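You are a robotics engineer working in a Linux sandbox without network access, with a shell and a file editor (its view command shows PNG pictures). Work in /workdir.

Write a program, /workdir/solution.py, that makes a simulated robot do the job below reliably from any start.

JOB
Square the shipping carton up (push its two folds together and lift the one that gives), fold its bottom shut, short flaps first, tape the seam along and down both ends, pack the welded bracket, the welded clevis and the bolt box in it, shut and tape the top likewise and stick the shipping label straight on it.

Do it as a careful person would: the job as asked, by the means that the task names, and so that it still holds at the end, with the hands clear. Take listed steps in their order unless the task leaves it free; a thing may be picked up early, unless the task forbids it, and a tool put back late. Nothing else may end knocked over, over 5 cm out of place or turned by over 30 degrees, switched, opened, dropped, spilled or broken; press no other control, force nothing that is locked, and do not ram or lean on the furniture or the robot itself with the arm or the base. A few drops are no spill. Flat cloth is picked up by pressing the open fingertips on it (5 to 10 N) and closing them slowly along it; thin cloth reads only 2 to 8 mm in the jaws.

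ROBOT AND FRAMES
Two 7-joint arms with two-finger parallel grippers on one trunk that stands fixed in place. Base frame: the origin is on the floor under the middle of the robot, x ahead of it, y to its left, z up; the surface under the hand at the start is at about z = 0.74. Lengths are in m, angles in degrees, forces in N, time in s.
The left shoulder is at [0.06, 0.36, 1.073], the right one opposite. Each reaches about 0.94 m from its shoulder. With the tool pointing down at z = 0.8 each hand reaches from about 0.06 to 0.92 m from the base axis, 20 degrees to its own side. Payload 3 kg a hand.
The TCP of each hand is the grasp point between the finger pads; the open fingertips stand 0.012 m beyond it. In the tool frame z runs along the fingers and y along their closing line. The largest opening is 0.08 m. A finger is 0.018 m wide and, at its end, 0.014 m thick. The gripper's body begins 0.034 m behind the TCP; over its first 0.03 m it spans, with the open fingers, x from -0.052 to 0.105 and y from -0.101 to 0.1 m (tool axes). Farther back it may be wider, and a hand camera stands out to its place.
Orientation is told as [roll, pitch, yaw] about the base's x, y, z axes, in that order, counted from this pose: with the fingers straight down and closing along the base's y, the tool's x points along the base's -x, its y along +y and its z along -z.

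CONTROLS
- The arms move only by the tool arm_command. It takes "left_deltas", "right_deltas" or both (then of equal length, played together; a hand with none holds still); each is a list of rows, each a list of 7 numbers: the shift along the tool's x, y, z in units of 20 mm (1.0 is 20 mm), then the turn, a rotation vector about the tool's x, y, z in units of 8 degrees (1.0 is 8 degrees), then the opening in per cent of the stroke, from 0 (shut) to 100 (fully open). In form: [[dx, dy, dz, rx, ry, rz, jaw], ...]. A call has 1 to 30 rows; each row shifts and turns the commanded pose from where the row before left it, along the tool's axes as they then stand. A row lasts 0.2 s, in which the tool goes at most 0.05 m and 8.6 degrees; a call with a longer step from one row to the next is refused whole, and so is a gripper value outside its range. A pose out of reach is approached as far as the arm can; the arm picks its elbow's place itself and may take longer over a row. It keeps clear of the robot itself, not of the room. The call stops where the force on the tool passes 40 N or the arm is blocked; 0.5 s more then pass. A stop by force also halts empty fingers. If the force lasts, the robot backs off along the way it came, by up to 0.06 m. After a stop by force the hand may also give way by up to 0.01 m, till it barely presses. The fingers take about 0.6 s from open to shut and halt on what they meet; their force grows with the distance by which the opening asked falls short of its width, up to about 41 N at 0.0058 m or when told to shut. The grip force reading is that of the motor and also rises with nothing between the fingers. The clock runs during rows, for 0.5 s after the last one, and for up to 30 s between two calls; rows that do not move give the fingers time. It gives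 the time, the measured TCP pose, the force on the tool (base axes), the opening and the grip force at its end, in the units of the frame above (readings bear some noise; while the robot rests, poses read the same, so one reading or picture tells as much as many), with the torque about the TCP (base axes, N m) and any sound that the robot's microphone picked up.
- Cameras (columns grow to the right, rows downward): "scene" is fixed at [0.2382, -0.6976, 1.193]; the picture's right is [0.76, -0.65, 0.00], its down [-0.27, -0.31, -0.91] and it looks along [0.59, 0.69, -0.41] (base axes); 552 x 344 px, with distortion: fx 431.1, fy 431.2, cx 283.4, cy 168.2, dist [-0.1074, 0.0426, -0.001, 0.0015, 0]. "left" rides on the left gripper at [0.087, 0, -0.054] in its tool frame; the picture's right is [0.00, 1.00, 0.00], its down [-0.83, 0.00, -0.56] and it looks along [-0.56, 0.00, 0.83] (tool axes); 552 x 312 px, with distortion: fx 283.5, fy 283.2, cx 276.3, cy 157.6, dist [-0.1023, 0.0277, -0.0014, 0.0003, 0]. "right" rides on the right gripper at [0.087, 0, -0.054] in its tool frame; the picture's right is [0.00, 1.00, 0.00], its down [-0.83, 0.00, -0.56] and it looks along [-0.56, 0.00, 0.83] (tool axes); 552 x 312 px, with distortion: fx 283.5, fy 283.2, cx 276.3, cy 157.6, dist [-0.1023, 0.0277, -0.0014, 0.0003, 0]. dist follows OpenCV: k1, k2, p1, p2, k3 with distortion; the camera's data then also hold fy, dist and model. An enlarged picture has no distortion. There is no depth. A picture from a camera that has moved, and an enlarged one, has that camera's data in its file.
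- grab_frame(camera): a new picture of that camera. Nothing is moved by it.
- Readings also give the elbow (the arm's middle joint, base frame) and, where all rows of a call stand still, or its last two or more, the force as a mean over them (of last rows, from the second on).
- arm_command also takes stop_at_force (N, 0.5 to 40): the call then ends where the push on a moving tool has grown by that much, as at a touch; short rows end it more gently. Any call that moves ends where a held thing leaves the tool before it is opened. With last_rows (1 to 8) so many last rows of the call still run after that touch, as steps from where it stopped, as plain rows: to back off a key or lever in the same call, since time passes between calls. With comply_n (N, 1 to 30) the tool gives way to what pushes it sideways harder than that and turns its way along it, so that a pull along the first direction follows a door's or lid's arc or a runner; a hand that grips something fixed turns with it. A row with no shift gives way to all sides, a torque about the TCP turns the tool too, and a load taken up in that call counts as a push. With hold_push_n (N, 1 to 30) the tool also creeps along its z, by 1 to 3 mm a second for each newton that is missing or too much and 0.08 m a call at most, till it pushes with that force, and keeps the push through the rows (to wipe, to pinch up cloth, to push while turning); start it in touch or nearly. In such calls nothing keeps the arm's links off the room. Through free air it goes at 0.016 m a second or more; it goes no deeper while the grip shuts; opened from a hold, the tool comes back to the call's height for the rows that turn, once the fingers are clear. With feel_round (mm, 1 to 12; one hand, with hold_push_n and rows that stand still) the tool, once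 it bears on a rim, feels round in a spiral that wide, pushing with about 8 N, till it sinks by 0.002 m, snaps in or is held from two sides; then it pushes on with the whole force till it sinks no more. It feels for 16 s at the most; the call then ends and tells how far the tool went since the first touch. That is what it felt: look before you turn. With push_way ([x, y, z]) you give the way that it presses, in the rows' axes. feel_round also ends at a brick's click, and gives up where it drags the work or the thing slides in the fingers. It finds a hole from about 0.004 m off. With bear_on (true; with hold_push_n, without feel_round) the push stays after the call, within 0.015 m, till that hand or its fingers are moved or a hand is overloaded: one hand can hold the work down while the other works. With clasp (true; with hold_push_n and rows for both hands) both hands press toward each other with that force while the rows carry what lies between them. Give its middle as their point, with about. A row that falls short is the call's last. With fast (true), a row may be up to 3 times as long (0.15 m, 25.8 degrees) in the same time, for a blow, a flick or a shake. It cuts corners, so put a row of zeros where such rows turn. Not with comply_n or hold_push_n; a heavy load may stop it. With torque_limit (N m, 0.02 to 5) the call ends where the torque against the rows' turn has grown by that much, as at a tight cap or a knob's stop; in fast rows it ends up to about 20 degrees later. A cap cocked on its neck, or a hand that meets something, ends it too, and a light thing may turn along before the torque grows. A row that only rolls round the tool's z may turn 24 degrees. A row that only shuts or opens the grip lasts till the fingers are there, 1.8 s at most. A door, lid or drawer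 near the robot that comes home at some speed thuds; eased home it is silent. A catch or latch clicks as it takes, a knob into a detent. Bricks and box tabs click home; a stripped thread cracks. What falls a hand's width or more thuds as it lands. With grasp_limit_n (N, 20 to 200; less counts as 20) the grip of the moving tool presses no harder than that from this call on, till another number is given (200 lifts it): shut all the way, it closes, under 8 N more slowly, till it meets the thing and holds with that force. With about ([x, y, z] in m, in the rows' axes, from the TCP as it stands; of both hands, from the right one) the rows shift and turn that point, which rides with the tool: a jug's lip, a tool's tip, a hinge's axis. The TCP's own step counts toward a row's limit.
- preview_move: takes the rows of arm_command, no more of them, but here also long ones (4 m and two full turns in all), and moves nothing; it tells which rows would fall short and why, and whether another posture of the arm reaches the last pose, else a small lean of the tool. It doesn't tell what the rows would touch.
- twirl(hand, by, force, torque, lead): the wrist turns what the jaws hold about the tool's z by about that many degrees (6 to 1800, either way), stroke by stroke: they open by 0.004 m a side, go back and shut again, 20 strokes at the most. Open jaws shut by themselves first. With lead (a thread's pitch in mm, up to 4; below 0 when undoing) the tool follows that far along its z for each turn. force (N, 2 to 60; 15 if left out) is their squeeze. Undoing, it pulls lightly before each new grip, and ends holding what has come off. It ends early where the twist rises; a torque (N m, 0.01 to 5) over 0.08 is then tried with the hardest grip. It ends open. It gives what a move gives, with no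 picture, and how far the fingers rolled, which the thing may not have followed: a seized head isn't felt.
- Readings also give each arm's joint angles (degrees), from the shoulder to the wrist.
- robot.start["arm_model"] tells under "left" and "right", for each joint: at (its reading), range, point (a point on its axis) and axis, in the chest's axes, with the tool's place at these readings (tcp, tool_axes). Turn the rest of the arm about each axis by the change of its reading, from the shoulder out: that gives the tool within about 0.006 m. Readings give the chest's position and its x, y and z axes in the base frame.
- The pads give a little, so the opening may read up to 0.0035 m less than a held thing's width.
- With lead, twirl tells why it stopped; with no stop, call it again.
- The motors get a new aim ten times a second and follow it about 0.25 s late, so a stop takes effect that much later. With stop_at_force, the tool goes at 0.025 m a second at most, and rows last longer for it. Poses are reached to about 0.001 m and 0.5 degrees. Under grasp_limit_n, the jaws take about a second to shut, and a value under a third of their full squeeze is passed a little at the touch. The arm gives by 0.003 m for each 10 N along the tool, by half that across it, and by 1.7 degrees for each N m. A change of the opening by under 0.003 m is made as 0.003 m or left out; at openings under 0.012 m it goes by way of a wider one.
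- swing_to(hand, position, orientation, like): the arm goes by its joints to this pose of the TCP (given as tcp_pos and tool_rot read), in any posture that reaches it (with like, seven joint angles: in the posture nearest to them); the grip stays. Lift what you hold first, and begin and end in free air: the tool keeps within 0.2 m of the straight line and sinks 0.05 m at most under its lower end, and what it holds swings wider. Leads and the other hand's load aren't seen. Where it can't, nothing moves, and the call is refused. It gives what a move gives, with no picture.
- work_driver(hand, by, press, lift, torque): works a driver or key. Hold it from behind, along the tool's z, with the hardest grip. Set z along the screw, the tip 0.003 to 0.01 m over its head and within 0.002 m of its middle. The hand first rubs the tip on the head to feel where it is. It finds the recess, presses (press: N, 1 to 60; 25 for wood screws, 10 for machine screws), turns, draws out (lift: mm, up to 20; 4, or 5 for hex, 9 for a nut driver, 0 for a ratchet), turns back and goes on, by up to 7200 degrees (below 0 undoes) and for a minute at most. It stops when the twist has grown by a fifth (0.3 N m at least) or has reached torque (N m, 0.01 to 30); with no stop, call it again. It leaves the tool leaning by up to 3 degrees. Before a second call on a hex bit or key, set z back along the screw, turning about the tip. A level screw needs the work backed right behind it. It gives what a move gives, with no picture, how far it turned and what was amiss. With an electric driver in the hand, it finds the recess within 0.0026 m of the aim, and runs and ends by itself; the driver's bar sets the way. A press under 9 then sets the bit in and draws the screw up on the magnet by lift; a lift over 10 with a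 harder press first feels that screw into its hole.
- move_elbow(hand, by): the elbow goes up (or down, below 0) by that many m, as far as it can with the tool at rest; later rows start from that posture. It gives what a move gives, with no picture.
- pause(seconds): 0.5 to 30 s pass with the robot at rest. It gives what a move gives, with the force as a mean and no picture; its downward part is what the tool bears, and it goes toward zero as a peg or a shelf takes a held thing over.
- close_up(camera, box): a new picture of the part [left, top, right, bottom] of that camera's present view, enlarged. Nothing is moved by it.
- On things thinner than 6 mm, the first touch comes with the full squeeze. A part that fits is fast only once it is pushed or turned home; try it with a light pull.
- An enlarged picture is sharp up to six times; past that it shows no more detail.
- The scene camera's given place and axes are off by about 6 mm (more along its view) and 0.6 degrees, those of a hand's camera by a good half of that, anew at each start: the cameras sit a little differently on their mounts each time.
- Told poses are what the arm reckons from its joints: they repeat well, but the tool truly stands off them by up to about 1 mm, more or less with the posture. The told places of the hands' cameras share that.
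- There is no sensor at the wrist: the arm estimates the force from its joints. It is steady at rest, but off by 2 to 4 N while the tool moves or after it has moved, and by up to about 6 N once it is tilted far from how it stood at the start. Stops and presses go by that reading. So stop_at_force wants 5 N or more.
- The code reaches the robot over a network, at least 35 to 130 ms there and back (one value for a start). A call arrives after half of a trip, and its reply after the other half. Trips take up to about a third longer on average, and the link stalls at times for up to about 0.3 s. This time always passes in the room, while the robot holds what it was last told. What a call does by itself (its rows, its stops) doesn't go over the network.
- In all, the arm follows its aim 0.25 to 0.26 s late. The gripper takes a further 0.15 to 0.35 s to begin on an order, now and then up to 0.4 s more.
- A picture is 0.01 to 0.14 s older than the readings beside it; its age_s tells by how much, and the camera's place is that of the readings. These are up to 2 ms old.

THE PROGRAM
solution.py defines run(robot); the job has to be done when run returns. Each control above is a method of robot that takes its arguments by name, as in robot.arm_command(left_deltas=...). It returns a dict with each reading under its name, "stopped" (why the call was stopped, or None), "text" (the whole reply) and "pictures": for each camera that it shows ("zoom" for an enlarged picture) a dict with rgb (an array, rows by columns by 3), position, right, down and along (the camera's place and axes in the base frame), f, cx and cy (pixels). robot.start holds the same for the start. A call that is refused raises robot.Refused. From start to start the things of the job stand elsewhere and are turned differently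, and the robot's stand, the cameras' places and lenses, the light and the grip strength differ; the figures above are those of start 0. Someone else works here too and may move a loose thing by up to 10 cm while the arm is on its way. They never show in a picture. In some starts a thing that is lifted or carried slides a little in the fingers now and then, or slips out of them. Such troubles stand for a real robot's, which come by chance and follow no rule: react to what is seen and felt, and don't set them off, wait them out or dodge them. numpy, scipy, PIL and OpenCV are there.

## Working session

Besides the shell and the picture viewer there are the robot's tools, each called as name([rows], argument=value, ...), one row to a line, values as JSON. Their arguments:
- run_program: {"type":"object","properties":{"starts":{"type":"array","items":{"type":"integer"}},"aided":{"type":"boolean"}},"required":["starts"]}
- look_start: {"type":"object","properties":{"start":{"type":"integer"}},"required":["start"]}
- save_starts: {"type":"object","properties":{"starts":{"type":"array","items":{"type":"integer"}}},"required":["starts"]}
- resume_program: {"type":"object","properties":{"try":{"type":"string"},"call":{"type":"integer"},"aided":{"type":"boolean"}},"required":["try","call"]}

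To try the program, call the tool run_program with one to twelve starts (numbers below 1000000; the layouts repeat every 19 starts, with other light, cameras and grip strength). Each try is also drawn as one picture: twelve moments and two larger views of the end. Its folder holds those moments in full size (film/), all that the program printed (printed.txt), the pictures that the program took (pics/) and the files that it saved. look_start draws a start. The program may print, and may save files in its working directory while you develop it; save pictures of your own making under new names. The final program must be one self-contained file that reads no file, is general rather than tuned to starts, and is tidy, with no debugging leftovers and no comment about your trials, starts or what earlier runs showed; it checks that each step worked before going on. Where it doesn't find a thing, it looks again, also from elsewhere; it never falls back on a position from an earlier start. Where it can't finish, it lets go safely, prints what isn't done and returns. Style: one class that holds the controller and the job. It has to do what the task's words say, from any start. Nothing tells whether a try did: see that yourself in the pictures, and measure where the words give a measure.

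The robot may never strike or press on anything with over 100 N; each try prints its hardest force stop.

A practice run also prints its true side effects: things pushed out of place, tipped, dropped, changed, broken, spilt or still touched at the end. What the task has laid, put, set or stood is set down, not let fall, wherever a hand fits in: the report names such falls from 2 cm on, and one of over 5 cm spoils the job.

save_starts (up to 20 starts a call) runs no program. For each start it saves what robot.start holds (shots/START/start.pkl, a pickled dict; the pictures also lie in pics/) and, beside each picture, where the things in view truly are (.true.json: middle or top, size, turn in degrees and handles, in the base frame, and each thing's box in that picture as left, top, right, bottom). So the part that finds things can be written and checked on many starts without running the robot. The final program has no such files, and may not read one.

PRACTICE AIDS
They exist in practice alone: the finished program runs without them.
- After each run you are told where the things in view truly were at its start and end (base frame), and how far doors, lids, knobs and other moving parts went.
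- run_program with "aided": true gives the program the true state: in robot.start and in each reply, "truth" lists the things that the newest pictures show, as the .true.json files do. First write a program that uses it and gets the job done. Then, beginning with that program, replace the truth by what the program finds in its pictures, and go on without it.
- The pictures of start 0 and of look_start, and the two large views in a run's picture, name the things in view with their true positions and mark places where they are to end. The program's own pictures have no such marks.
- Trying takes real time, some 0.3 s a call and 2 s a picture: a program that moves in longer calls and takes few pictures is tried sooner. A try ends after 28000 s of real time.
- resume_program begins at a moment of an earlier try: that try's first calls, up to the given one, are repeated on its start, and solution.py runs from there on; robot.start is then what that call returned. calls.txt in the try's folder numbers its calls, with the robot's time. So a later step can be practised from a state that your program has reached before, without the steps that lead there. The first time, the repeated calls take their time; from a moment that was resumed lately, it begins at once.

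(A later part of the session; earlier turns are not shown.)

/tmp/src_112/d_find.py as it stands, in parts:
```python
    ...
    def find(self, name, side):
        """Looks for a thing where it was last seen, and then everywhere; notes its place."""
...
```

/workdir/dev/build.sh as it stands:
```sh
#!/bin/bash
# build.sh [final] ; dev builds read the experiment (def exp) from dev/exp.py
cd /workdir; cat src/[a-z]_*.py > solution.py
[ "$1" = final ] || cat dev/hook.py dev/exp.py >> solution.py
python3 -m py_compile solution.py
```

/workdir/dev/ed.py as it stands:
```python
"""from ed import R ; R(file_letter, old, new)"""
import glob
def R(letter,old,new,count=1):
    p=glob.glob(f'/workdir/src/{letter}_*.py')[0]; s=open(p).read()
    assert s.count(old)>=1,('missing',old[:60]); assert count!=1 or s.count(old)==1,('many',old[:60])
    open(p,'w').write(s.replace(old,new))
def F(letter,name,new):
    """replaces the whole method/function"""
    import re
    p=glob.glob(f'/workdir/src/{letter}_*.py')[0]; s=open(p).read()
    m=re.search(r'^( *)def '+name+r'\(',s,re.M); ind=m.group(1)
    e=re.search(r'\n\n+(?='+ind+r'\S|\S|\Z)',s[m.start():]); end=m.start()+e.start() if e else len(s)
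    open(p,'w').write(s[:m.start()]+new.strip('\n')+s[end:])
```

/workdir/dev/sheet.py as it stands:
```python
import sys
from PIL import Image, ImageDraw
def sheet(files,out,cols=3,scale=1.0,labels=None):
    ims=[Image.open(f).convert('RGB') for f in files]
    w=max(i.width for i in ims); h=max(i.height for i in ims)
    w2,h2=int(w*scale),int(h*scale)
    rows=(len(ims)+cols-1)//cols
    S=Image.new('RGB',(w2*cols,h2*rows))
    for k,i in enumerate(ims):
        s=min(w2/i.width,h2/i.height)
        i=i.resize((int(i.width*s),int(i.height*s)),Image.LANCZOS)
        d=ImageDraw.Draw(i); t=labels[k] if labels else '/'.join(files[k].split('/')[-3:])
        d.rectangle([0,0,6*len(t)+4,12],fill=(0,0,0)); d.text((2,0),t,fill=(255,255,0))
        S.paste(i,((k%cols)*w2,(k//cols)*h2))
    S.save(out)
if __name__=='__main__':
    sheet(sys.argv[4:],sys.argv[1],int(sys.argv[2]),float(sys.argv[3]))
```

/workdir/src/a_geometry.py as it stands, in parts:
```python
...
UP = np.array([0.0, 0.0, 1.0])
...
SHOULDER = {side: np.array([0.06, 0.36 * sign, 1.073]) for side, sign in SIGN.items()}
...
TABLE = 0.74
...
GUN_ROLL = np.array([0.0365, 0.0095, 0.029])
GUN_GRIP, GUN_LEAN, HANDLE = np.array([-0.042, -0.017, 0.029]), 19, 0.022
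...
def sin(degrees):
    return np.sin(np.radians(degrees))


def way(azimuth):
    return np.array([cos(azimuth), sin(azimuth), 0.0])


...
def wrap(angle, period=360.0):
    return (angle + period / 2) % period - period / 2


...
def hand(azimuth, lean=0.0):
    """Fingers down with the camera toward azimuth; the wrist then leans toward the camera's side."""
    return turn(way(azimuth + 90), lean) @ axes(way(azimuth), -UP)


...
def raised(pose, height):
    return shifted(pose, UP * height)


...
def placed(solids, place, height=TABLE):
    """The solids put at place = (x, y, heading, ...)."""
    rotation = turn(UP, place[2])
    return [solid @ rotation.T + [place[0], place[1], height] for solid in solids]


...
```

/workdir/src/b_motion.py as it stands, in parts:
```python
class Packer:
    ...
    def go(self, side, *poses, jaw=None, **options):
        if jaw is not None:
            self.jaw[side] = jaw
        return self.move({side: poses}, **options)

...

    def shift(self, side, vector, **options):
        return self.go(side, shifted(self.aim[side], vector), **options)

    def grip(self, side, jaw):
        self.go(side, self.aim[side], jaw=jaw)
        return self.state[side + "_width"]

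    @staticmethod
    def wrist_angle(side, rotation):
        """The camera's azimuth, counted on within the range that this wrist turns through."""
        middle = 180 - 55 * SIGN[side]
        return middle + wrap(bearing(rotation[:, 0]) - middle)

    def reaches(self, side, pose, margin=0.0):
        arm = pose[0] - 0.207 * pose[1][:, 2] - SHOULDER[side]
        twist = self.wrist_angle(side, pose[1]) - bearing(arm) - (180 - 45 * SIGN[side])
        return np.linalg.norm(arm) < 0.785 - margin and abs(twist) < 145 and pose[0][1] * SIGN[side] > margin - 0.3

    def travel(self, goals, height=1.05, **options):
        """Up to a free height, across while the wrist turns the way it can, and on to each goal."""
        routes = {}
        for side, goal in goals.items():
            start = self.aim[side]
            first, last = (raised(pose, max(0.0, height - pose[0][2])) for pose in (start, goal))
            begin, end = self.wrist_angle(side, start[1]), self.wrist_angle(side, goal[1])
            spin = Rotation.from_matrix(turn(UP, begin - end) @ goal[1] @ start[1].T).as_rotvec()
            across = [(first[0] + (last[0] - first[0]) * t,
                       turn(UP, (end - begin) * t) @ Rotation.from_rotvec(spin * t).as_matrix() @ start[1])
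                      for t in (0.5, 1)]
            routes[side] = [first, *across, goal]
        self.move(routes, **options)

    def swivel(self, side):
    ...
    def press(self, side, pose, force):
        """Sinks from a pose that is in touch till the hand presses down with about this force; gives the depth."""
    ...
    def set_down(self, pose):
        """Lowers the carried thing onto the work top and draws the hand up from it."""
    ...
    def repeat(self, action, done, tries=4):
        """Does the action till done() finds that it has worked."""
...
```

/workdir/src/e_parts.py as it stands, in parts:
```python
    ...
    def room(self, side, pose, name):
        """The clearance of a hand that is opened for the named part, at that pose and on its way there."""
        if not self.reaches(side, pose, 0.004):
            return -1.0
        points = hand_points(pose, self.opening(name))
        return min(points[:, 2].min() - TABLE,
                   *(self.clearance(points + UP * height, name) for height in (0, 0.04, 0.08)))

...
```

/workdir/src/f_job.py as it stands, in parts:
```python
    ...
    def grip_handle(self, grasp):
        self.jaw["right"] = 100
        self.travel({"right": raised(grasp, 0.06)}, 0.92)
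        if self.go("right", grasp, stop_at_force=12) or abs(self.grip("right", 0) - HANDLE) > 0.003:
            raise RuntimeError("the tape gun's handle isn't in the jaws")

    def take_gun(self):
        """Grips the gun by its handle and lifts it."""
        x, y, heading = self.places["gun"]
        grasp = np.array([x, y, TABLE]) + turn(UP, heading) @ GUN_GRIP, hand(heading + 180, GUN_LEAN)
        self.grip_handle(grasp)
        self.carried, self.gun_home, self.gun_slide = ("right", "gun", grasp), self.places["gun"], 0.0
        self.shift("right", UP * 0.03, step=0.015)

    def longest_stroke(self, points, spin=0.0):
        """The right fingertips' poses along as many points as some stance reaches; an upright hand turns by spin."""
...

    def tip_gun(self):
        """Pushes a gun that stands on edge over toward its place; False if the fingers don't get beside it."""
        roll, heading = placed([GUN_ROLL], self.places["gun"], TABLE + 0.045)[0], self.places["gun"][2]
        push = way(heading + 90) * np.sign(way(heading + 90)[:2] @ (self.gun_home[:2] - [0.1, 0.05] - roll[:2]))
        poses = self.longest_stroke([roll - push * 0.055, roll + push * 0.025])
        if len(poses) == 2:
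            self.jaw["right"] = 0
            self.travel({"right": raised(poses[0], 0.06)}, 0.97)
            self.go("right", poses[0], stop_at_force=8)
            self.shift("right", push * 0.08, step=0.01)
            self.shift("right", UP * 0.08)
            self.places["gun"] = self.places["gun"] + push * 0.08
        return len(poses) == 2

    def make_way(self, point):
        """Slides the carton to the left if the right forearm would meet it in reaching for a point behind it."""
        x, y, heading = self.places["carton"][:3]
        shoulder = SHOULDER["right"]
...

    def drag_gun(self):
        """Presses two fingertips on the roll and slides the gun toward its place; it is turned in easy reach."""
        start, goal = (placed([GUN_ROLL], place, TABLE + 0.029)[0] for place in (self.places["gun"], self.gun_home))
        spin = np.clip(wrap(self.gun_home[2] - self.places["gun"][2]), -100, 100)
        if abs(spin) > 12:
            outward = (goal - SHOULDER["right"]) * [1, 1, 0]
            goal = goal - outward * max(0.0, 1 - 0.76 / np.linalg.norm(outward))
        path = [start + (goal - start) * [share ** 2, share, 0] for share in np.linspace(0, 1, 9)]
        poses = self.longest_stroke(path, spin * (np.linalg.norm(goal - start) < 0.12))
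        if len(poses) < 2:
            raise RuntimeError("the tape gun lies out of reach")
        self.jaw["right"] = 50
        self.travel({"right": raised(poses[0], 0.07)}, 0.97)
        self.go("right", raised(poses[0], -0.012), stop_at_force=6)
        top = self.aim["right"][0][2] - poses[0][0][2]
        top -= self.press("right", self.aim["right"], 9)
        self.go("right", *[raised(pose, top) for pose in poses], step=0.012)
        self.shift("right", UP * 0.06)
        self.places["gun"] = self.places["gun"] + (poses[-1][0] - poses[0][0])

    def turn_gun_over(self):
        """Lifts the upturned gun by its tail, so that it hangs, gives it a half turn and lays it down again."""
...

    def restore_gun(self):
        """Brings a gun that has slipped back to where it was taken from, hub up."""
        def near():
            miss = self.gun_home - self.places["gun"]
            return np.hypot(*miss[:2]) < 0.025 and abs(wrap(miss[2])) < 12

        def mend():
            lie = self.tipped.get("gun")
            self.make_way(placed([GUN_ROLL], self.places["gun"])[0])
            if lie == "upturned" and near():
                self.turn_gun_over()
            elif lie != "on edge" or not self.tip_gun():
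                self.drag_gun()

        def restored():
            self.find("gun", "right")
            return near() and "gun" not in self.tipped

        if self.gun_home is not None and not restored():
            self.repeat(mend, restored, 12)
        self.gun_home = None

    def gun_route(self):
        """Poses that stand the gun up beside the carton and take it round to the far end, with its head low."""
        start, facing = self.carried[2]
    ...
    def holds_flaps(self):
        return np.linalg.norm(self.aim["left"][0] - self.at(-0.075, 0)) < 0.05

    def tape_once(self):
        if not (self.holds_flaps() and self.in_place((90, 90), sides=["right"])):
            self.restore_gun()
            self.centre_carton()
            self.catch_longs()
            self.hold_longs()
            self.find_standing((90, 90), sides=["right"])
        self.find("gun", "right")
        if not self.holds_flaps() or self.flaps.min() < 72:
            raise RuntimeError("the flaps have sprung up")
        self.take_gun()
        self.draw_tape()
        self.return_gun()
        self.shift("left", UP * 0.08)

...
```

```bash
cd /workdir; for d in runs/113_start*; do echo "#### $d"; sed -n '/DROP/,$p' $d/log.txt | grep -E "DROP|spot gun|find_standing|^RuntimeError|heard|leant|make_way/|slide_carton/clasp" | cut -c1-170 | awk '!s[$0]++' | head -${N:-14}; done
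```

```text
#### runs/113_start300
  DROP at 7.54
RuntimeError: dropped on purpose
  >> find_standing ((90, 90), (90, 35)) [  0.6581  -0.2685 -10.4478  87.0688] [82.4618 74.7408 86.6996 83.3941] match 0.74
  >> spot gun [  0.7321  -0.4035 164.1785] match 0.71 truth ([0.711, -0.414, 0.827], 169.0, 90)
  >> spot gun [  0.7424  -0.4048 167.5796] match 0.68 truth ([0.711, -0.414, 0.827], 169.0, 90)
  >> spot gun [  0.8829  -0.6243 166.7255] match 0.44 truth ([0.879, -0.639, 0.789], 168.0, 90)
  >> spot gun [  0.8802  -0.6233 166.1112] match 0.40 truth ([0.879, -0.639, 0.789], 168.0, 90)
  >> spot gun [   0.8843   -0.6814 -169.4029] match 0.46 truth ([0.887, -0.693, 0.789], -169.0, 90)
  >> spot gun [   0.8838   -0.6815 -169.2093] match 0.35 truth ([0.887, -0.693, 0.789], -169.0, 90)
RuntimeError: the tape gun lies out of reach
  >> spot gun [   0.8841   -0.6811 -169.1159] match 0.38 truth ([0.887, -0.693, 0.789], -169.0, 90)
  >> spot gun [   0.8838   -0.6813 -169.1264] match 0.44 truth ([0.887, -0.693, 0.789], -169.0, 90)
  >> spot gun [   0.8836   -0.6811 -169.352 ] match 0.47 truth ([0.887, -0.693, 0.789], -169.0, 90)
  >> spot gun [   0.8833   -0.6818 -168.9528] match 0.33 truth ([0.887, -0.693, 0.789], -169.0, 90)
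#### runs/113_start301
  DROP at 7.46
RuntimeError: dropped on purpose
  >> find_standing ((90, 90), (90, 35)) [  0.6614  -0.2688 -11.1599  87.6421] [84.7723 92.8308 88.9317 98.0905] match 0.75
  >> spot gun [  0.7144  -0.4129 162.4316] match 0.68 truth ([0.693, -0.42, 0.827], 168.0, 90)
  >> spot gun [  0.7243  -0.4121 166.1989] match 0.66 truth ([0.693, -0.42, 0.827], 168.0, 90)
  >> spot gun [   0.8254   -0.5727 -183.7083] match 0.35 truth ([0.822, -0.586, 0.789], 178.0, 90)
  >> spot gun [   0.8155   -0.6426 -181.9841] match 0.36 truth ([0.82, -0.656, 0.789], 180.0, 90)
  >> spot gun [   0.821    -0.7068 -160.9669] match 0.48 truth ([0.826, -0.716, 0.789], -161.0, 90)
  >> spot gun [   0.8036   -0.5807 -158.4772] match 0.29 truth ([0.814, -0.59, 0.789], -157.0, 90)
  >> spot gun [   0.8335   -0.6484 -154.98  ] match 0.42 truth ([0.839, -0.658, 0.789], -155.0, 90)
  >> spot gun [   0.8053   -0.5661 -153.422 ] match 0.26 truth ([0.809, -0.579, 0.789], -152.0, 90)
  >> spot gun [   0.77     -0.5033 -156.8445] match 0.29 truth ([0.776, -0.514, 0.789], -155.0, 90)
  >> spot gun [   0.809    -0.5641 -149.427 ] match 0.18 truth ([0.806, -0.58, 0.789], -150.0, 90)
  >> spot gun [   0.7649   -0.4961 -161.7078] match 0.96 truth ([0.765, -0.495, 0.769], -162.0, 0)
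#### runs/113_start302
  DROP at 8.54
RuntimeError: dropped on purpose
  >> find_standing ((90, 90), (90, 35)) [  0.5694  -0.2414 -21.4788  87.8468] [85.7657 74.9053 89.8653 92.4913] match 0.78
  >> spot gun [  0.9203  -0.377  161.4737] match 0.30 truth ([0.917, -0.391, 0.792], 163.0, 90)
  >> spot gun [  0.9203  -0.3761 160.599 ] match 0.43 truth ([0.917, -0.391, 0.792], 163.0, 90)
RuntimeError: the tape gun lies behind the carton, out of reach
  >> spot gun [  0.9203  -0.3758 160.522 ] match 0.40 truth ([0.917, -0.391, 0.792], 163.0, 90)
  >> spot gun [  0.9202  -0.3765 160.8056] match 0.41 truth ([0.917, -0.391, 0.792], 163.0, 90)
  >> spot gun [  0.9205  -0.3774 161.1348] match 0.39 truth ([0.917, -0.391, 0.792], 163.0, 90)
  >> spot gun [  0.9204  -0.3758 160.4899] match 0.42 truth ([0.917, -0.391, 0.792], 163.0, 90)
  >> spot gun [  0.9202  -0.3761 160.5604] match 0.40 truth ([0.917, -0.391, 0.792], 163.0, 90)
  >> spot gun [  0.9204  -0.3758 160.4839] match 0.40 truth ([0.917, -0.391, 0.792], 163.0, 90)
  >> spot gun [  0.9212  -0.3759 160.5137] match 0.42 truth ([0.917, -0.391, 0.792], 163.0, 90)
  >> spot gun [  0.92    -0.3769 160.7074] match 0.41 truth ([0.917, -0.391, 0.792], 163.0, 90)
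#### runs/113_start304
  DROP at 9.05
RuntimeError: dropped on purpose
#146 279 let_go/let_go R 822,-219,975 F-2,2,-3 w79.6 q7,49,-14,74,87,80,54 !! heard: thud
    self.find_standing((90, 90), (90, 35))
  File "solution.py", line 725, in find_standing
RuntimeError: the upright carton can't be made out
#### runs/113_start305
  DROP at 9.48
RuntimeError: dropped on purpose
#126 237 let_go/let_go R 821,-228,1015 F-2,2,-1 w79.8 q-3,44,0,76,76,75,57 !! heard: thud
    self.find_standing((90, 90), (90, 35))
  File "solution.py", line 725, in find_standing
RuntimeError: the upright carton can't be made out
#### runs/113_start308
  DROP at 7.65
RuntimeError: stopped in row 12 (right hand): the held thing left the tool; the commanded pose is now the measured one
  >> find_standing ((90, 90), (90, 35)) [  0.6564  -0.2612 -11.3477  87.6596] [83.8928 53.7272 89.8218 53.9809] match 0.88
  >> spot gun [ 0.7182 -0.4907 -9.5628] match 1.00 truth ([0.718, -0.491, 0.769], -9.0, 0)
  >> spot gun [ 0.7184 -0.491  -9.5609] match 0.98 truth ([0.718, -0.491, 0.769], -9.0, 0)
RuntimeError: stopped in row 3 (right hand): the force on the tool passed its limit at 40 N (the readings are from after the stop); the commanded pose is now the measured
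  >> spot gun [ 0.7193 -0.4914 -9.546 ] match 0.97 truth ([0.719, -0.491, 0.769], -9.0, 0)
RuntimeError: stopped in row 4 (right hand): the force on the tool passed its limit at 40 N (the readings are from after the stop); the commanded pose is now the measured
  >> spot gun [ 0.7197 -0.4944 -9.7045] match 0.98 truth ([0.719, -0.494, 0.769], -9.0, 0)
  >> spot gun [ 0.7317 -0.5588 21.1419] match 0.99 truth ([0.732, -0.559, 0.769], 22.0, 0)
  >> find_standing ((87, 35), (90, 90)) [  0.6563  -0.261  -11.3018  87.4429] [84.0042 53.3802 86.3988 53.7435] match 0.87
  >> find_standing ((90, 90),) [  0.6562  -0.2618 -10.3601  86.9551] [ 90.     101.7579  91.8122  93.0736] match 0.89
  >> spot gun [ 0.7318 -0.559  21.2607] match 0.75 truth ([0.732, -0.559, 0.769], 22.0, 0)
RuntimeError: stopped in row 3 (right hand): the held thing left the tool; the commanded pose is now the measured one
#### runs/113_start309
  DROP at 7.28
RuntimeError: dropped on purpose
  >> find_standing ((90, 90), (90, 35)) [  0.6613  -0.267  -10.6215  87.7724] [90.4604 53.2995 89.7795 53.4124] match 0.84
  >> spot gun [  0.8021  -0.4596 159.6459] match 0.20 truth ([0.799, -0.471, 0.789], 161.0, 90)
  >> spot gun [  0.8033  -0.4578 158.6217] match 0.27 truth ([0.799, -0.471, 0.789], 161.0, 90)
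  >> spot gun [   0.7873   -0.4993 -181.7983] match 0.35 truth ([0.79, -0.513, 0.789], -179.0, 90)
  >> spot gun [   0.7892   -0.4994 -181.2674] match 0.29 truth ([0.79, -0.513, 0.789], -179.0, 90)
  >> spot gun [   0.7889   -0.5526 -164.6216] match 0.33 truth ([0.794, -0.565, 0.789], -162.0, 90)
  >> spot gun [   0.8366   -0.5952 -141.5542] match 0.47 truth ([0.816, -0.621, 0.789], -143.0, 90)
  >> spot gun [   0.809    -0.6147 -142.9927] match 0.45 truth ([0.816, -0.621, 0.789], -143.0, 90)
  >> spot gun [   0.8359   -0.5901 -143.1585] match 0.56 truth ([0.816, -0.621, 0.789], -143.0, 90)
RuntimeError: the gun can't be made out
  >> find_standing ((90, 90), (90, 35)) [  0.6611  -0.2665 -10.5972  87.5698] [90.5243 53.546  89.6665 54.282 ] match 0.88
  >> spot gun [   0.8239   -0.5999 -142.9112] match 0.48 truth ([0.816, -0.621, 0.789], -143.0, 90)
#### runs/113_start311
  DROP at 6.99
RuntimeError: dropped on purpose
  >> find_standing ((90, 90), (90, 35)) [  0.6593  -0.2501 -11.5316  88.2554] [90.6213 53.7049 90.2186 53.3159] match 0.85
  >> spot gun None match 0.47 truth ([0.549, -0.449, 0.769], -37.0, 0)
  >> spot gun [  0.549   -0.4503 -36.2329] match 0.97 truth ([0.549, -0.449, 0.769], -37.0, 0)
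  >> spot gun [  0.5488  -0.4493 -37.3942] match 0.99 truth ([0.549, -0.449, 0.769], -37.0, 0)
RuntimeError: stopped in row 3 (right hand): the force on the tool passed its limit at 40 N (the readings are from after the stop); the commanded pose is now the measured
  >> spot gun [  0.5512  -0.4533 -37.4911] match 0.98 truth ([0.551, -0.453, 0.769], -37.0, 0)
  >> spot gun [  0.7489  -0.4874 -36.3856] match 0.99 truth ([0.749, -0.487, 0.769], -36.0, 0)
  >> spot gun [  0.7477  -0.4929 -31.7845] match 0.98 truth ([0.747, -0.493, 0.769], -32.0, 0)
  >> spot gun [  0.7501  -0.4965 -28.7192] match 0.99 truth ([0.75, -0.496, 0.769], -28.0, 0)
  >> spot gun [  0.7512  -0.5014 -23.9487] match 1.00 truth ([0.751, -0.501, 0.769], -24.0, 0)
  >> spot gun [  0.7505  -0.503  -22.5282] match 0.98 truth ([0.75, -0.503, 0.769], -22.0, 0)
  >> spot gun [  0.7517  -0.5046 -20.7922] match 0.99 truth ([0.751, -0.504, 0.769], -21.0, 0)
#### runs/113_start316
  DROP at 7.61
RuntimeError: dropped on purpose
  >> find_standing ((90, 90), (90, 35)) [  0.6646  -0.2716 -11.7424  87.8149] [85.1366 92.1962 86.1599 93.3023] match 0.75
  >> spot gun [  0.7356  -0.4052 162.186 ] match 0.71 truth ([0.712, -0.413, 0.827], 167.0, 90)
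  >> spot gun [  0.7419  -0.4037 165.4869] match 0.66 truth ([0.712, -0.413, 0.827], 167.0, 90)
  >> spot gun [  0.8024  -0.415  158.151 ] match 0.33 truth ([0.802, -0.434, 0.789], 164.0, 90)
  >> spot gun [  0.805   -0.4187 161.3422] match 0.28 truth ([0.802, -0.434, 0.789], 164.0, 90)
  >> spot gun [  0.8028  -0.4242 163.9471] match 0.38 truth ([0.802, -0.434, 0.789], 164.0, 90)
  >> spot gun [  0.8042  -0.4195 161.3773] match 0.23 truth ([0.802, -0.434, 0.789], 164.0, 90)
  >> spot gun [  0.8022  -0.4153 157.5244] match 0.33 truth ([0.802, -0.434, 0.789], 163.0, 90)
  >> spot gun [  0.8031  -0.418  160.8634] match 0.28 truth ([0.802, -0.434, 0.789], 163.0, 90)
  >> spot gun [  0.8016  -0.4233 163.1068] match 0.33 truth ([0.802, -0.434, 0.789], 163.0, 90)
  >> spot gun [  0.804   -0.4196 161.4862] match 0.29 truth ([0.802, -0.434, 0.789], 163.0, 90)
  >> spot gun [  0.8023  -0.4152 157.6118] match 0.37 truth ([0.802, -0.434, 0.789], 163.0, 90)
#### runs/113_start317
  DROP at 9.11
RuntimeError: dropped on purpose
  >> find_standing ((90, 90), (90, 35)) [  0.5592  -0.217  -10.2031  87.8798] [82.9721 54.0677 82.7416 53.3505] match 0.92
  >> spot gun [  0.8851  -0.2622 168.5835] match 0.29 truth ([0.882, -0.274, 0.802], 170.0, 90)
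  >> spot gun [   0.8858   -0.2644 -190.2542] match 0.35 truth ([0.882, -0.274, 0.802], 170.0, 90)
RuntimeError: the tape gun lies behind the carton, out of reach
  >> spot gun [  0.8858  -0.2623 168.1366] match 0.37 truth ([0.882, -0.274, 0.802], 170.0, 90)
  >> spot gun [  0.8857  -0.2621 168.1199] match 0.34 truth ([0.882, -0.274, 0.802], 170.0, 90)
  >> spot gun [  0.8854  -0.2625 168.2626] match 0.35 truth ([0.882, -0.274, 0.802], 170.0, 90)
  >> spot gun [  0.8847  -0.2625 168.1339] match 0.37 truth ([0.882, -0.274, 0.802], 170.0, 90)
  >> spot gun [  0.8844  -0.2624 168.0094] match 0.36 truth ([0.882, -0.274, 0.802], 170.0, 90)
  >> spot gun [  0.8861  -0.2623 168.2251] match 0.35 truth ([0.882, -0.274, 0.802], 170.0, 90)
  >> spot gun [  0.8853  -0.2627 168.4612] match 0.31 truth ([0.882, -0.274, 0.802], 170.0, 90)
  >> spot gun [  0.8847  -0.2622 168.1024] match 0.29 truth ([0.882, -0.274, 0.802], 170.0, 90)
```

```bash
cd /workdir; for s in 308 311; do echo "### $s"; sed -n '/DROP/,$p' runs/113_start$s/log.txt | grep -E "spot gun|drag_gun|tip_gun" | cut -c1-170 | head -42; done
```

```text
### 308
  >> spot gun [ 0.7182 -0.4907 -9.5628] match 1.00 truth ([0.718, -0.491, 0.769], -9.0, 0)
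  >> spot gun [ 0.7184 -0.491  -9.5609] match 0.98 truth ([0.718, -0.491, 0.769], -9.0, 0)
#144 278 drag_gun/travel R 757,-487,881 F1,1,-1 w40.1 q17,47,-35,87,30,56,-27
#145 282 mend/drag_gun R 757,-487,806 F-1,0,-0 w40.1 q14,53,-31,86,33,50,-28 !! stopped in row 2 (right hand): the force on the tool changed by as much as was asked; the 
#146 283 drag_gun/press R 757,-487,806 F-3,1,5 w39.8 q14,53,-31,86,33,50,-28
#147 284 drag_gun/press R 757,-487,806 F-4,1,7 w39.8 q14,53,-31,86,33,50,-28
#148 285 mend/drag_gun R 757,-489,806 F0,1,-0 w40.1 q14,53,-31,85,32,50,-30 !! stopped in row 3 (right hand): the force on the tool passed its limit at 40 N (the readings
  >> spot gun [ 0.7193 -0.4914 -9.546 ] match 0.97 truth ([0.719, -0.491, 0.769], -9.0, 0)
#161 307 drag_gun/travel R 757,-489,881 F-0,-0,-1 w40.1 q8,43,-24,87,20,54,-22
#162 310 mend/drag_gun R 757,-488,806 F2,0,-1 w40.1 q6,50,-21,86,22,48,-23 !! stopped in row 2 (right hand): the force on the tool passed its limit at 40 N (the readings 
#163 311 drag_gun/press R 757,-488,806 F0,0,4 w40.1 q6,50,-21,86,22,48,-23
#164 312 drag_gun/press R 757,-488,806 F-1,1,8 w40.1 q6,50,-21,86,22,48,-23
#165 314 mend/drag_gun R 758,-495,806 F0,0,1 w40.1 q5,50,-20,85,20,48,-28 !! stopped in row 4 (right hand): the force on the tool passed its limit at 40 N (the readings a
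  >> spot gun [ 0.7197 -0.4944 -9.7045] match 0.98 truth ([0.719, -0.494, 0.769], -9.0, 0)
#178 335 drag_gun/travel R 757,-491,880 F2,-1,0 w40.1 q8,43,-24,87,20,54,-22
#179 339 mend/drag_gun R 757,-490,806 F-1,0,-1 w40.1 q6,50,-21,86,22,48,-23 !! stopped in row 2 (right hand): the force on the tool changed by as much as was asked; the c
#180 340 drag_gun/press R 757,-490,806 F-3,1,5 w39.8 q6,50,-21,86,22,48,-23
#181 340 drag_gun/press R 758,-490,806 F-5,1,8 w39.8 q6,50,-21,86,22,48,-23
#182 343 mend/drag_gun R 765,-542,806 F-1,0,9 w40.1 q-4,52,-13,80,14,49,-62
#183 344 mend/drag_gun R 763,-542,860 F-0,1,-1 w40.1 q-4,46,-14,82,13,53,-61
  >> spot gun [ 0.7317 -0.5588 21.1419] match 0.99 truth ([0.732, -0.559, 0.769], 22.0, 0)
  >> spot gun [ 0.7318 -0.559  21.2607] match 0.75 truth ([0.732, -0.559, 0.769], 22.0, 0)
  >> spot gun [ 0.7275 -0.5574 18.4909] match 1.00 truth ([0.727, -0.557, 0.769], 19.0, 0)
  >> spot gun [ 0.7275 -0.5572 18.5398] match 0.99 truth ([0.727, -0.557, 0.769], 19.0, 0)
  >> spot gun [ 0.7274 -0.5578 18.864 ] match 0.77 truth ([0.727, -0.557, 0.769], 19.0, 0)
### 311
  >> spot gun None match 0.47 truth ([0.549, -0.449, 0.769], -37.0, 0)
  >> spot gun [  0.549   -0.4503 -36.2329] match 0.97 truth ([0.549, -0.449, 0.769], -37.0, 0)
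  >> spot gun [  0.5488  -0.4493 -37.3942] match 0.99 truth ([0.549, -0.449, 0.769], -37.0, 0)
#154 288 drag_gun/travel R 584,-464,879 F-0,2,4 w40.0 q28,20,-39,130,21,37,-46
#155 292 mend/drag_gun R 584,-463,806 F-0,0,1 w40.0 q22,29,-30,128,30,29,-52 !! stopped in row 2 (right hand): the force on the tool changed by as much as was asked; the 
#156 293 drag_gun/press R 584,-464,806 F-3,0,10 w39.8 q22,29,-30,128,30,29,-52
#157 294 mend/drag_gun R 586,-466,806 F-1,2,3 w40.0 q21,30,-30,128,30,30,-53 !! stopped in row 3 (right hand): the force on the tool passed its limit at 40 N (the reading
  >> spot gun [  0.5512  -0.4533 -37.4911] match 0.98 truth ([0.551, -0.453, 0.769], -37.0, 0)
#170 313 drag_gun/travel R 587,-467,880 F-1,-0,2 w40.0 q10,16,-21,130,10,35,-39
#171 317 mend/drag_gun R 586,-468,806 F0,1,4 w40.0 q6,26,-16,129,16,27,-43 !! stopped in row 2 (right hand): the force on the tool passed its limit at 40 N (the readings 
#172 318 drag_gun/press R 586,-468,806 F-1,1,8 w39.9 q6,26,-16,129,16,27,-43
#173 322 mend/drag_gun R 790,-505,806 F-4,-0,7 w40.0 q-2,56,-14,74,14,52,-38
#174 323 mend/drag_gun R 790,-505,864 F-0,0,1 w40.0 q-1,50,-14,75,13,57,-38
  >> spot gun [  0.7489  -0.4874 -36.3856] match 0.99 truth ([0.749, -0.487, 0.769], -36.0, 0)
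#177 329 drag_gun/travel R 785,-500,880 F2,1,3 w40.0 q3,48,-19,77,17,57,-14
#178 333 mend/drag_gun R 785,-501,806 F-0,-0,2 w40.0 q2,55,-17,76,18,51,-14 !! stopped in row 2 (right hand): the force on the tool changed by as much as was asked; the c
#179 334 drag_gun/press R 785,-501,806 F1,0,5 w40.0 q2,55,-17,76,18,51,-14
#180 335 drag_gun/press R 785,-501,806 F-1,1,8 w40.0 q2,55,-17,76,18,51,-14
#181 337 mend/drag_gun R 790,-506,806 F1,-0,11 w39.9 q-6,55,-7,74,8,51,-60
#182 338 mend/drag_gun R 789,-506,861 F1,-0,0 w40.0 q-6,49,-8,76,7,56,-60
  >> spot gun [  0.7477  -0.4929 -31.7845] match 0.98 truth ([0.747, -0.493, 0.769], -32.0, 0)
#185 344 drag_gun/travel R 784,-504,880 F-1,0,0 w40.0 q-1,47,-15,77,13,57,-14
#186 348 mend/drag_gun R 783,-504,806 F-1,0,2 w40.0 q-2,54,-13,76,14,51,-15 !! stopped in row 2 (right hand): the force on the tool changed by as much as was asked; the c
#187 348 drag_gun/press R 784,-504,806 F-3,0,8 w40.0 q-2,54,-13,76,14,51,-15
#188 351 mend/drag_gun R 790,-507,806 F-2,1,9 w40.0 q-8,55,-4,74,5,52,-57
#189 352 mend/drag_gun R 790,-506,863 F0,0,2 w40.0 q-8,49,-4,75,4,56,-56
  >> spot gun [  0.7501  -0.4965 -28.7192] match 0.99 truth ([0.75, -0.496, 0.769], -28.0, 0)
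#192 358 drag_gun/travel R 788,-506,879 F-0,-1,2 w40.0 q-3,48,-11,76,10,57,-15
#193 362 mend/drag_gun R 787,-506,806 F1,1,4 w40.0 q-4,54,-10,75,10,51,-15 !! stopped in row 2 (right hand): the force on the tool changed by as much as was asked; the co
#194 362 drag_gun/press R 787,-506,806 F-0,1,7 w40.0 q-4,54,-10,75,10,51,-15
#195 365 mend/drag_gun R 790,-506,806 F-1,-0,7 w40.0 q-10,55,-2,74,2,51,-54
#196 366 mend/drag_gun R 790,-505,864 F0,0,2 w40.0 q-10,49,-2,76,2,56,-54
  >> spot gun [  0.7512  -0.5014 -23.9487] match 1.00 truth ([0.751, -0.501, 0.769], -24.0, 0)
#199 372 drag_gun/travel R 789,-508,880 F-1,0,1 w40.0 q-7,47,-7,76,6,57,-15
#200 376 mend/drag_gun R 789,-507,806 F0,-0,4 w40.0 q-7,55,-6,74,6,51,-15 !! stopped in row 2 (right hand): the force on the tool changed by as much as was asked; the com
#201 376 drag_gun/press R 789,-507,806 F-1,-0,8 w40.0 q-7,55,-6,74,6,51,-15
#202 379 mend/drag_gun R 790,-505,806 F-0,1,10 w39.9 q-12,54,1,74,-1,51,-50
#203 380 mend/drag_gun R 789,-506,864 F-2,-2,1 w40.0 q-12,49,1,76,-1,56,-50
  >> spot gun [  0.7505  -0.503  -22.5282] match 0.98 truth ([0.75, -0.503, 0.769], -22.0, 0)
#206 386 drag_gun/travel R 788,-508,880 F-2,1,1 w40.0 q-9,47,-3,76,3,57,-14
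#207 390 mend/drag_gun R 787,-509,806 F-1,-1,3 w40.0 q-9,54,-3,75,3,51,-14 !! stopped in row 2 (right hand): the force on the tool changed by as much as was asked; the co
#208 391 drag_gun/press R 788,-509,806 F-3,-2,6 w40.0 q-9,54,-3,75,3,51,-14
```

```bash
cd /workdir; ls runs/113_start300/film runs/113_start304/film runs/113_start316/film; python3 dev/sheet.py out/s.png 3 0.8 runs/113_start300/film/11* runs/113_start302/film/11* runs/113_start304/film/11* runs/113_start309/film/11* runs/113_start316/film/11* runs/113_start317/film/11*
```

```text
runs/113_start300/film:
00_0s.png
01_50s.png
02_96s.png
03_154s.png
04_213s.png
05_342s.png
06_469s.png
07_679s.png
08_792s.png
09_980s.png
10_1146s.png
11_1389s.png

runs/113_start304/film:
00_0s.png
01_23s.png
02_46s.png
03_63s.png
04_83s.png
05_100s.png
06_126s.png
07_151s.png
08_182s.png
09_218s.png
10_271s.png
11_303s.png

runs/113_start316/film:
00_0s.png
01_52s.png
02_104s.png
03_167s.png
04_263s.png
05_412s.png
06_570s.png
07_741s.png
08_917s.png
09_1132s.png
10_1394s.png
11_1668s.png
```

View /workdir/out/s.png

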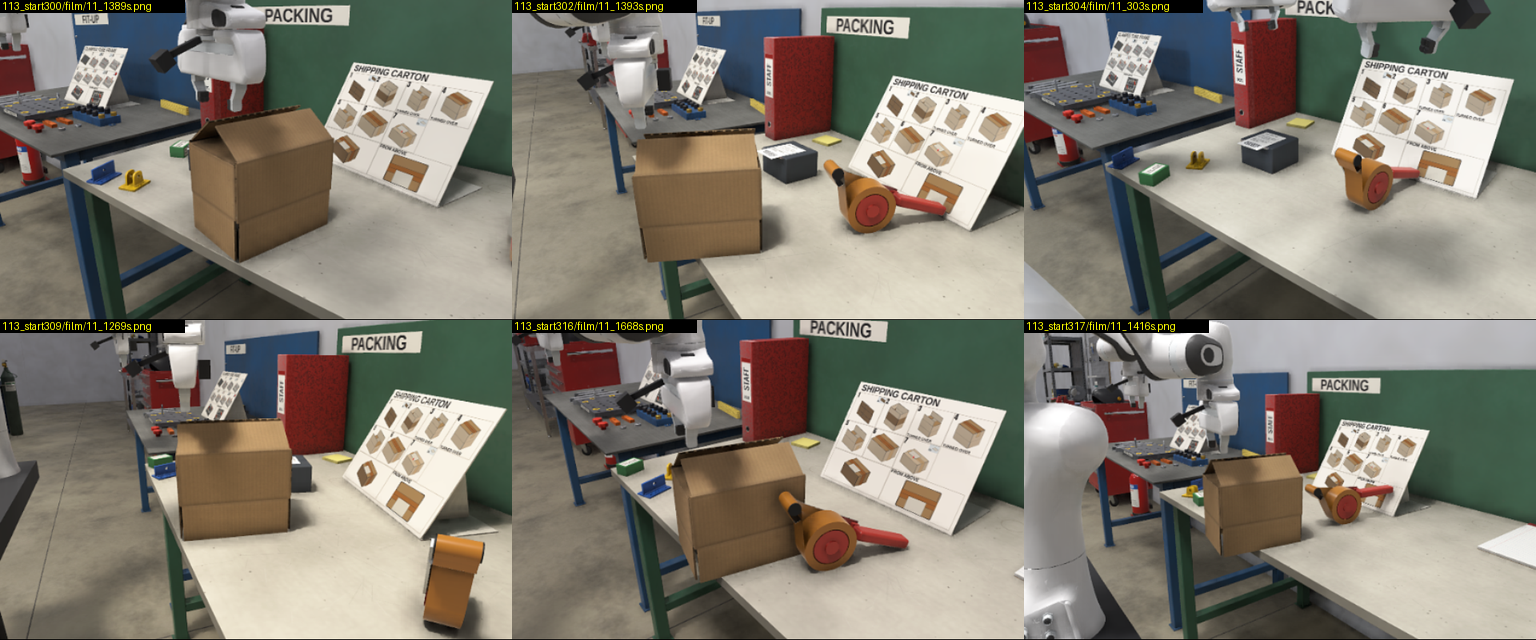

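```bash
cd /workdir/dev; python3 - <<'EOF'
from ed import *
F('f','take_gun','''    @staticmethod
    def gun_grasp(place):
        return placed([GUN_GRIP], place)[0], hand(place[2] + 180, GUN_LEAN)

    def take_gun(self):
        """Grips the gun by its handle and lifts it."""
        grasp = self.gun_grasp(self.places["gun"])
        self.grip_handle(grasp)
        self.carried, self.gun_slide = ("right", "gun", grasp), 0.0
        self.shift("right", UP * 0.03, step=0.015)

    def carry_gun_home(self):
        home = self.gun_grasp(self.gun_home)
        self.take_gun()
        self.travel({"right": raised(home, 0.03)}, 0.0, step=0.03)
        self.set_down(home)
        self.places["gun"] = self.gun_home
''')
F('f','tip_gun','''    def tip_gun(self):
        """Tips a gun that stands on edge over toward its place; False if the fingers don't get beside it."""
        roll, heading = placed([GUN_ROLL], self.places["gun"])[0], self.places["gun"][2]
        push = way(heading + 90) * np.sign(way(heading + 90)[:2] @ (self.gun_home[:2] - [0.1, 0.05] - roll[:2]))
        # The fingers rise as they push, or their grip on its side would hold it upright while it slides.
        path = [roll + push * ahead + UP * up for ahead, up in ((-0.06, 0.02), (-0.02, 0.056), (0.035, 0.062))]
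        poses = self.longest_stroke(path)
        if len(poses) < len(path):
            return False
        self.jaw["right"] = 0
        self.travel({"right": raised(poses[0], 0.08)}, 0.97)
        self.go("right", poses[0], stop_at_force=8)
        self.go("right", *poses[1:], step=0.01)
        self.shift("right", UP * 0.08)
        self.places["gun"] = self.places["gun"] + push * 0.08
        return True
''')
F('f','drag_gun','''    def drag_gun(self):
        """Presses two fingertips on the roll and slides the gun toward its place; close to it, it is turned too."""
        start, goal = (placed([GUN_ROLL], place, TABLE + 0.029)[0] for place in (self.places["gun"], self.gun_home))
        outward = (goal - SHOULDER["right"]) * [1, 1, 0]
        goal = goal - outward * max(0.0, 1 - 0.76 / np.linalg.norm(outward))
        close = np.linalg.norm(goal - start) < 0.12
        spin = np.clip(wrap(self.gun_home[2] - self.places["gun"][2]), -100, 100) if close else 0.0
        bow = way(180) * abs(spin) * 0.001
        poses = self.longest_stroke([start + (goal - start) * [share ** 2, share, 0] + bow * sin(180 * share)
                                     for share in np.linspace(0, 1, 9)], spin)
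        if len(poses) < 2:
            raise RuntimeError("the tape gun lies out of reach")
        self.jaw["right"] = 50
        self.travel({"right": raised(poses[0], 0.07)}, 0.97)
        self.go("right", raised(poses[0], -0.012), stop_at_force=6)
        top = self.aim["right"][0][2] - poses[0][0][2]
        top -= self.press("right", self.aim["right"], 9)
        self.go("right", *[raised(pose, top) for pose in poses], step=0.012)
        self.shift("right", UP * 0.06)
        self.places["gun"] = self.places["gun"] + (poses[-1][0] - poses[0][0])
''')
F('f','restore_gun','''    def restore_gun(self):
        """Brings a gun that has slipped back to where it was taken from, hub up."""
        def near(distance, angle):
            miss = self.gun_home - self.places["gun"]
            return np.hypot(*miss[:2]) < distance and abs(wrap(miss[2])) < angle

        def mend():
            lie = self.tipped.get("gun")
            self.make_way(placed([GUN_ROLL], self.places["gun"])[0])
            if lie is None and self.room("right", self.gun_grasp(self.places["gun"]), "gun") > 0.003:
                self.carry_gun_home()
            elif lie == "upturned" and near(0.08, 25):
                self.turn_gun_over()
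            elif lie != "on edge" or not self.tip_gun():
                self.drag_gun()

        def restored():
            self.find("gun", "right")
            return near(0.025, 12) and "gun" not in self.tipped

        if self.gun_home is not None and not restored():
            self.repeat(mend, restored, 12)
        self.gun_home = None
''')
R('f','''        self.find("gun", "right")
        if not self.holds_flaps() or self.flaps.min() < 72:
            raise RuntimeError("the flaps have sprung up")
        self.take_gun()''','''        if not self.holds_flaps() or self.flaps.min() < 72:
            raise RuntimeError("the flaps have sprung up")
        self.gun_home = self.find("gun", "right")
        self.take_gun()''')
EOF
cd ..; grep -n "spot gun" runs/113_start309/log.txt | head -4; sed -n '/DROP/,$p' runs/113_start309/log.txt | cut -c1-130 | sed -n '22,48p'; cat dev/code.sh
```

```text
8:  >> spot gun [ 0.7491 -0.7032 32.9299] match 0.85 truth ([0.749, -0.703, 0.769], 33.0, 0)
172:  >> spot gun [ 0.7487 -0.7035 32.2935] match 0.80 truth ([0.749, -0.703, 0.769], 33.0, 0)
219:  >> spot gun [  0.8021  -0.4596 159.6459] match 0.20 truth ([0.799, -0.471, 0.789], 161.0, 90)
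222:  >> spot gun [  0.8033  -0.4578 158.6217] match 0.27 truth ([0.799, -0.471, 0.789], 161.0, 90)
#155 282 let_go/let_go R 746,-460,1030 F2,-2,0 w79.9 q-5,44,-29,78,82,105,49
#156 287 rest/travel L 500,500,1068 F0,1,1 w56.4 q24,-19,-39,134,-14,61,-7
#157 289 let_go/rest L 500,500,1070 F-1,1,0 w56.4 q-16,-15,-1,135,-0,59,-17
#158 293 rest/travel R 501,-500,1070 F-0,1,0 w79.9 q27,-20,-42,134,-15,61,-6
#159 294 let_go/rest R 500,-500,1070 F1,1,-0 w79.9 q8,-16,-25,135,-7,60,-12
#160 298 look/travel L 636,-85,1134 F0,0,-0 w56.4 q18,29,24,73,-4,71,-40 R 700,-454,1133 F0,-1,0 w79.9 q8,20,-24,84,18,83,-118
#161 pic28 left
#162 pic29 right
  >> find_standing ((90, 90), (90, 35)) [  0.6613  -0.267  -10.6215  87.7724] [90.4604 53.2995 89.7795 53.4124] match 0.84
     truth [0.644, -0.341, 0.866] -10.0 90 {'back bottom': 52.7, 'front bottom': 52.8, 'left bottom': 88.7, 'right bottom': 88.7, 
#163 300 look/travel L 630,-82,1134 F-1,0,-1 w56.4 q18,28,24,76,-4,70,-40 R 694,-451,1134 F0,2,-1 w79.9 q9,19,-24,85,18,82,-118
#164 pic30 left
#165 pic31 right
#166 304 rest/travel L 500,500,1069 F-0,1,1 w56.4 q-15,-14,-3,135,-1,60,-17
#167 308 look/travel R 753,-284,1004 F0,1,-0 w79.9 q16,30,-12,87,6,64,-167
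#168 pic32 right
#169 314 look/travel R 570,-250,1004 F-2,-0,-0 w79.9 q32,0,-20,129,-0,51,23
#170 pic33 right
  >> taped () False
#171 318 look/travel R 755,-508,1091 F0,2,-1 w79.9 q9,26,-23,84,-2,64,-123
#172 pic34 right
  >> spot gun [  0.8021  -0.4596 159.6459] match 0.20 truth ([0.799, -0.471, 0.789], 161.0, 90)
#173 322 look/travel R 746,-522,1091 F0,1,-0 w79.9 q11,36,-31,69,4,83,-76
#174 pic35 right
  >> spot gun [  0.8033  -0.4578 158.6217] match 0.27 truth ([0.799, -0.471, 0.789], 161.0, 90)
#175 326 tip_gun/travel R 786,-402,886 F-2,1,-0 w0.0g31 q10,45,-18,81,15,56,-101
#176 329 mend/tip_gun R 786,-402,857 F-0,1,0 w0.0g32 q9,48,-16,81,15,54,-101 !! stopped in row 2 (right hand): the force on the to
#!/bin/bash
# code.sh stateN rundir <<code
cd /workdir; cat > out/code.py; d=$(ls -d runs/$2* | head -1); echo "{\"code\":\"/workdir/out/code.py\",\"state\":\"/workdir/$d/state$1.pkl\"}" > out/cfg.json; python3 -c "import pickle;print('$d call',pickle.load(open('$d/state$1.pkl','rb'))['n'])"; dev/build.sh
```

```bash
cd /workdir/dev; python3 - <<'EOF'
from ed import *
R('f','''        if not self.holds_flaps() or self.flaps.min() < 72:
            raise RuntimeError("the flaps have sprung up")
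        self.gun_home = self.find("gun", "right")
''','''        self.gun_home = self.find("gun", "right")
        if not self.holds_flaps() or self.flaps.min() < 72:
            raise RuntimeError("the flaps have sprung up")
''')
EOF
cd ..; dev/code.sh 3 113_start309 <<'EOF'
j.jaw={'left':70,'right':100}
j.gun_home=j.places['gun'].copy(); j.places['gun']=np.array([0.8033,-0.4578,158.6]); j.places['carton']=np.array([0.6613,-0.267,-10.6,87.8])
j.restore_gun()
EOF
```

```text
runs/113_start309 call 135
```

resume_program(try="113_start309", call=174, aided=true)

```text
start 309: the program ran to its end; ended at 439 s after 56 calls; force stops 0; side effects: none; picture: runs/114_start309/film.png
truly, at the start (base frame, m): shipping carton middle [0.713, -0.323, 0.742], turned -73.0 degrees; welded bracket middle [0.687, -0.113, 0.759], turned -3.0 degrees; shipping carton inside top [0.67, -0.336, 0.818], turned -73.0 degrees; welded clevis middle [0.78, 0.083, 0.759], turned 149.0 degrees; bolt box middle [0.718, -0.015, 0.756], turned 123.0 degrees; shipping label middle [0.852, -0.087, 0.815], turned -106.0 degrees; shipping carton front bottom flap middle [0.628, -0.349, 0.742], turned to 0.0 degrees (shut 90.0, open 0.0); shipping carton left bottom flap middle [0.621, -0.314, 0.748], turned to 0.0 degrees (shut 90.0, open 0.0); shipping carton back bottom flap middle [0.672, -0.492, 0.751], turned to 0.0 degrees (shut 90.0, open 0.0); shipping carton right bottom flap middle [0.686, -0.525, 0.744], turned to -0.0 degrees (shut 90.0, open 0.0); shipping carton left wall middle [0.702, -0.289, 0.748], turned to 2.0 degrees (shut 90.0, open 0.0); shipping carton back wall middle [0.757, -0.466, 0.751], turned to 178.0 degrees (shut 90.0, open 0.0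); shipping carton right wall middle [0.767, -0.5, 0.744], turned to 2.0 degrees (shut 90.0, open 0.0); shipping carton left top flap middle [0.784, -0.264, 0.748], turned to 0.0 degrees (shut 90.0, open 0.0); shipping carton front top flap middle [0.798, -0.297, 0.742], turned to 0.0 degrees (shut 90.0, open 0.0); shipping carton back top flap middle [0.841, -0.44, 0.751], turned to 0.0 degrees (shut 90.0, open 0.0)
truly, at the end (base frame, m): shipping carton middle [0.644, -0.341, 0.866], turned -10.0 degrees; welded bracket middle [0.579, 0.131, 0.759], turned 20.0 degrees; shipping carton inside top [0.657, -0.265, 0.911], turned -10.0 degrees; welded clevis middle [0.78, 0.083, 0.759], turned 149.0 degrees; bolt box middle [0.577, 0.25, 0.756], turned -160.0 degrees; shipping label middle [0.852, -0.087, 0.815], turned -106.0 degrees; red tape gun middle [0.749, -0.703, 0.769], turned 33.0 degrees
truly, parts that move: shipping carton front bottom flap turns from 90 (shut) to 0 (open) degrees: 0 at the start, -1.1 to 90.3 on the way, 52.8 at the end; shipping carton left bottom flap turns from 90 (shut) to 0 (open) degrees: 0 at the start, 0 to 118.3 on the way, 88.7 at the end; shipping carton back bottom flap turns from 90 (shut) to 0 (open) degrees: 0 at the start, -0.9 to 90.3 on the way, 52.7 at the end; shipping carton right bottom flap turns from 90 (shut) to 0 (open) degrees: -0 at the start, -0 to 118.9 on the way, 88.7 at the end; shipping carton left wall turns from 90 (shut) to 0 (open) degrees: 2 at the start, 2 to 135 on the way, 87.7 at the end; shipping carton back wall turns from 90 (shut) to 0 (open) degrees: 178 at the start, 45 to 178 on the way, 92.3 at the end; shipping carton right wall turns from 90 (shut) to 0 (open) degrees: 2 at the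 start, 2 to 135 on the way, 87.7 at the end; shipping carton left top flap turns from 90 (shut) to 0 (open) degrees: 0 at the start, 0 to 0 on the way, 0 at the end
```

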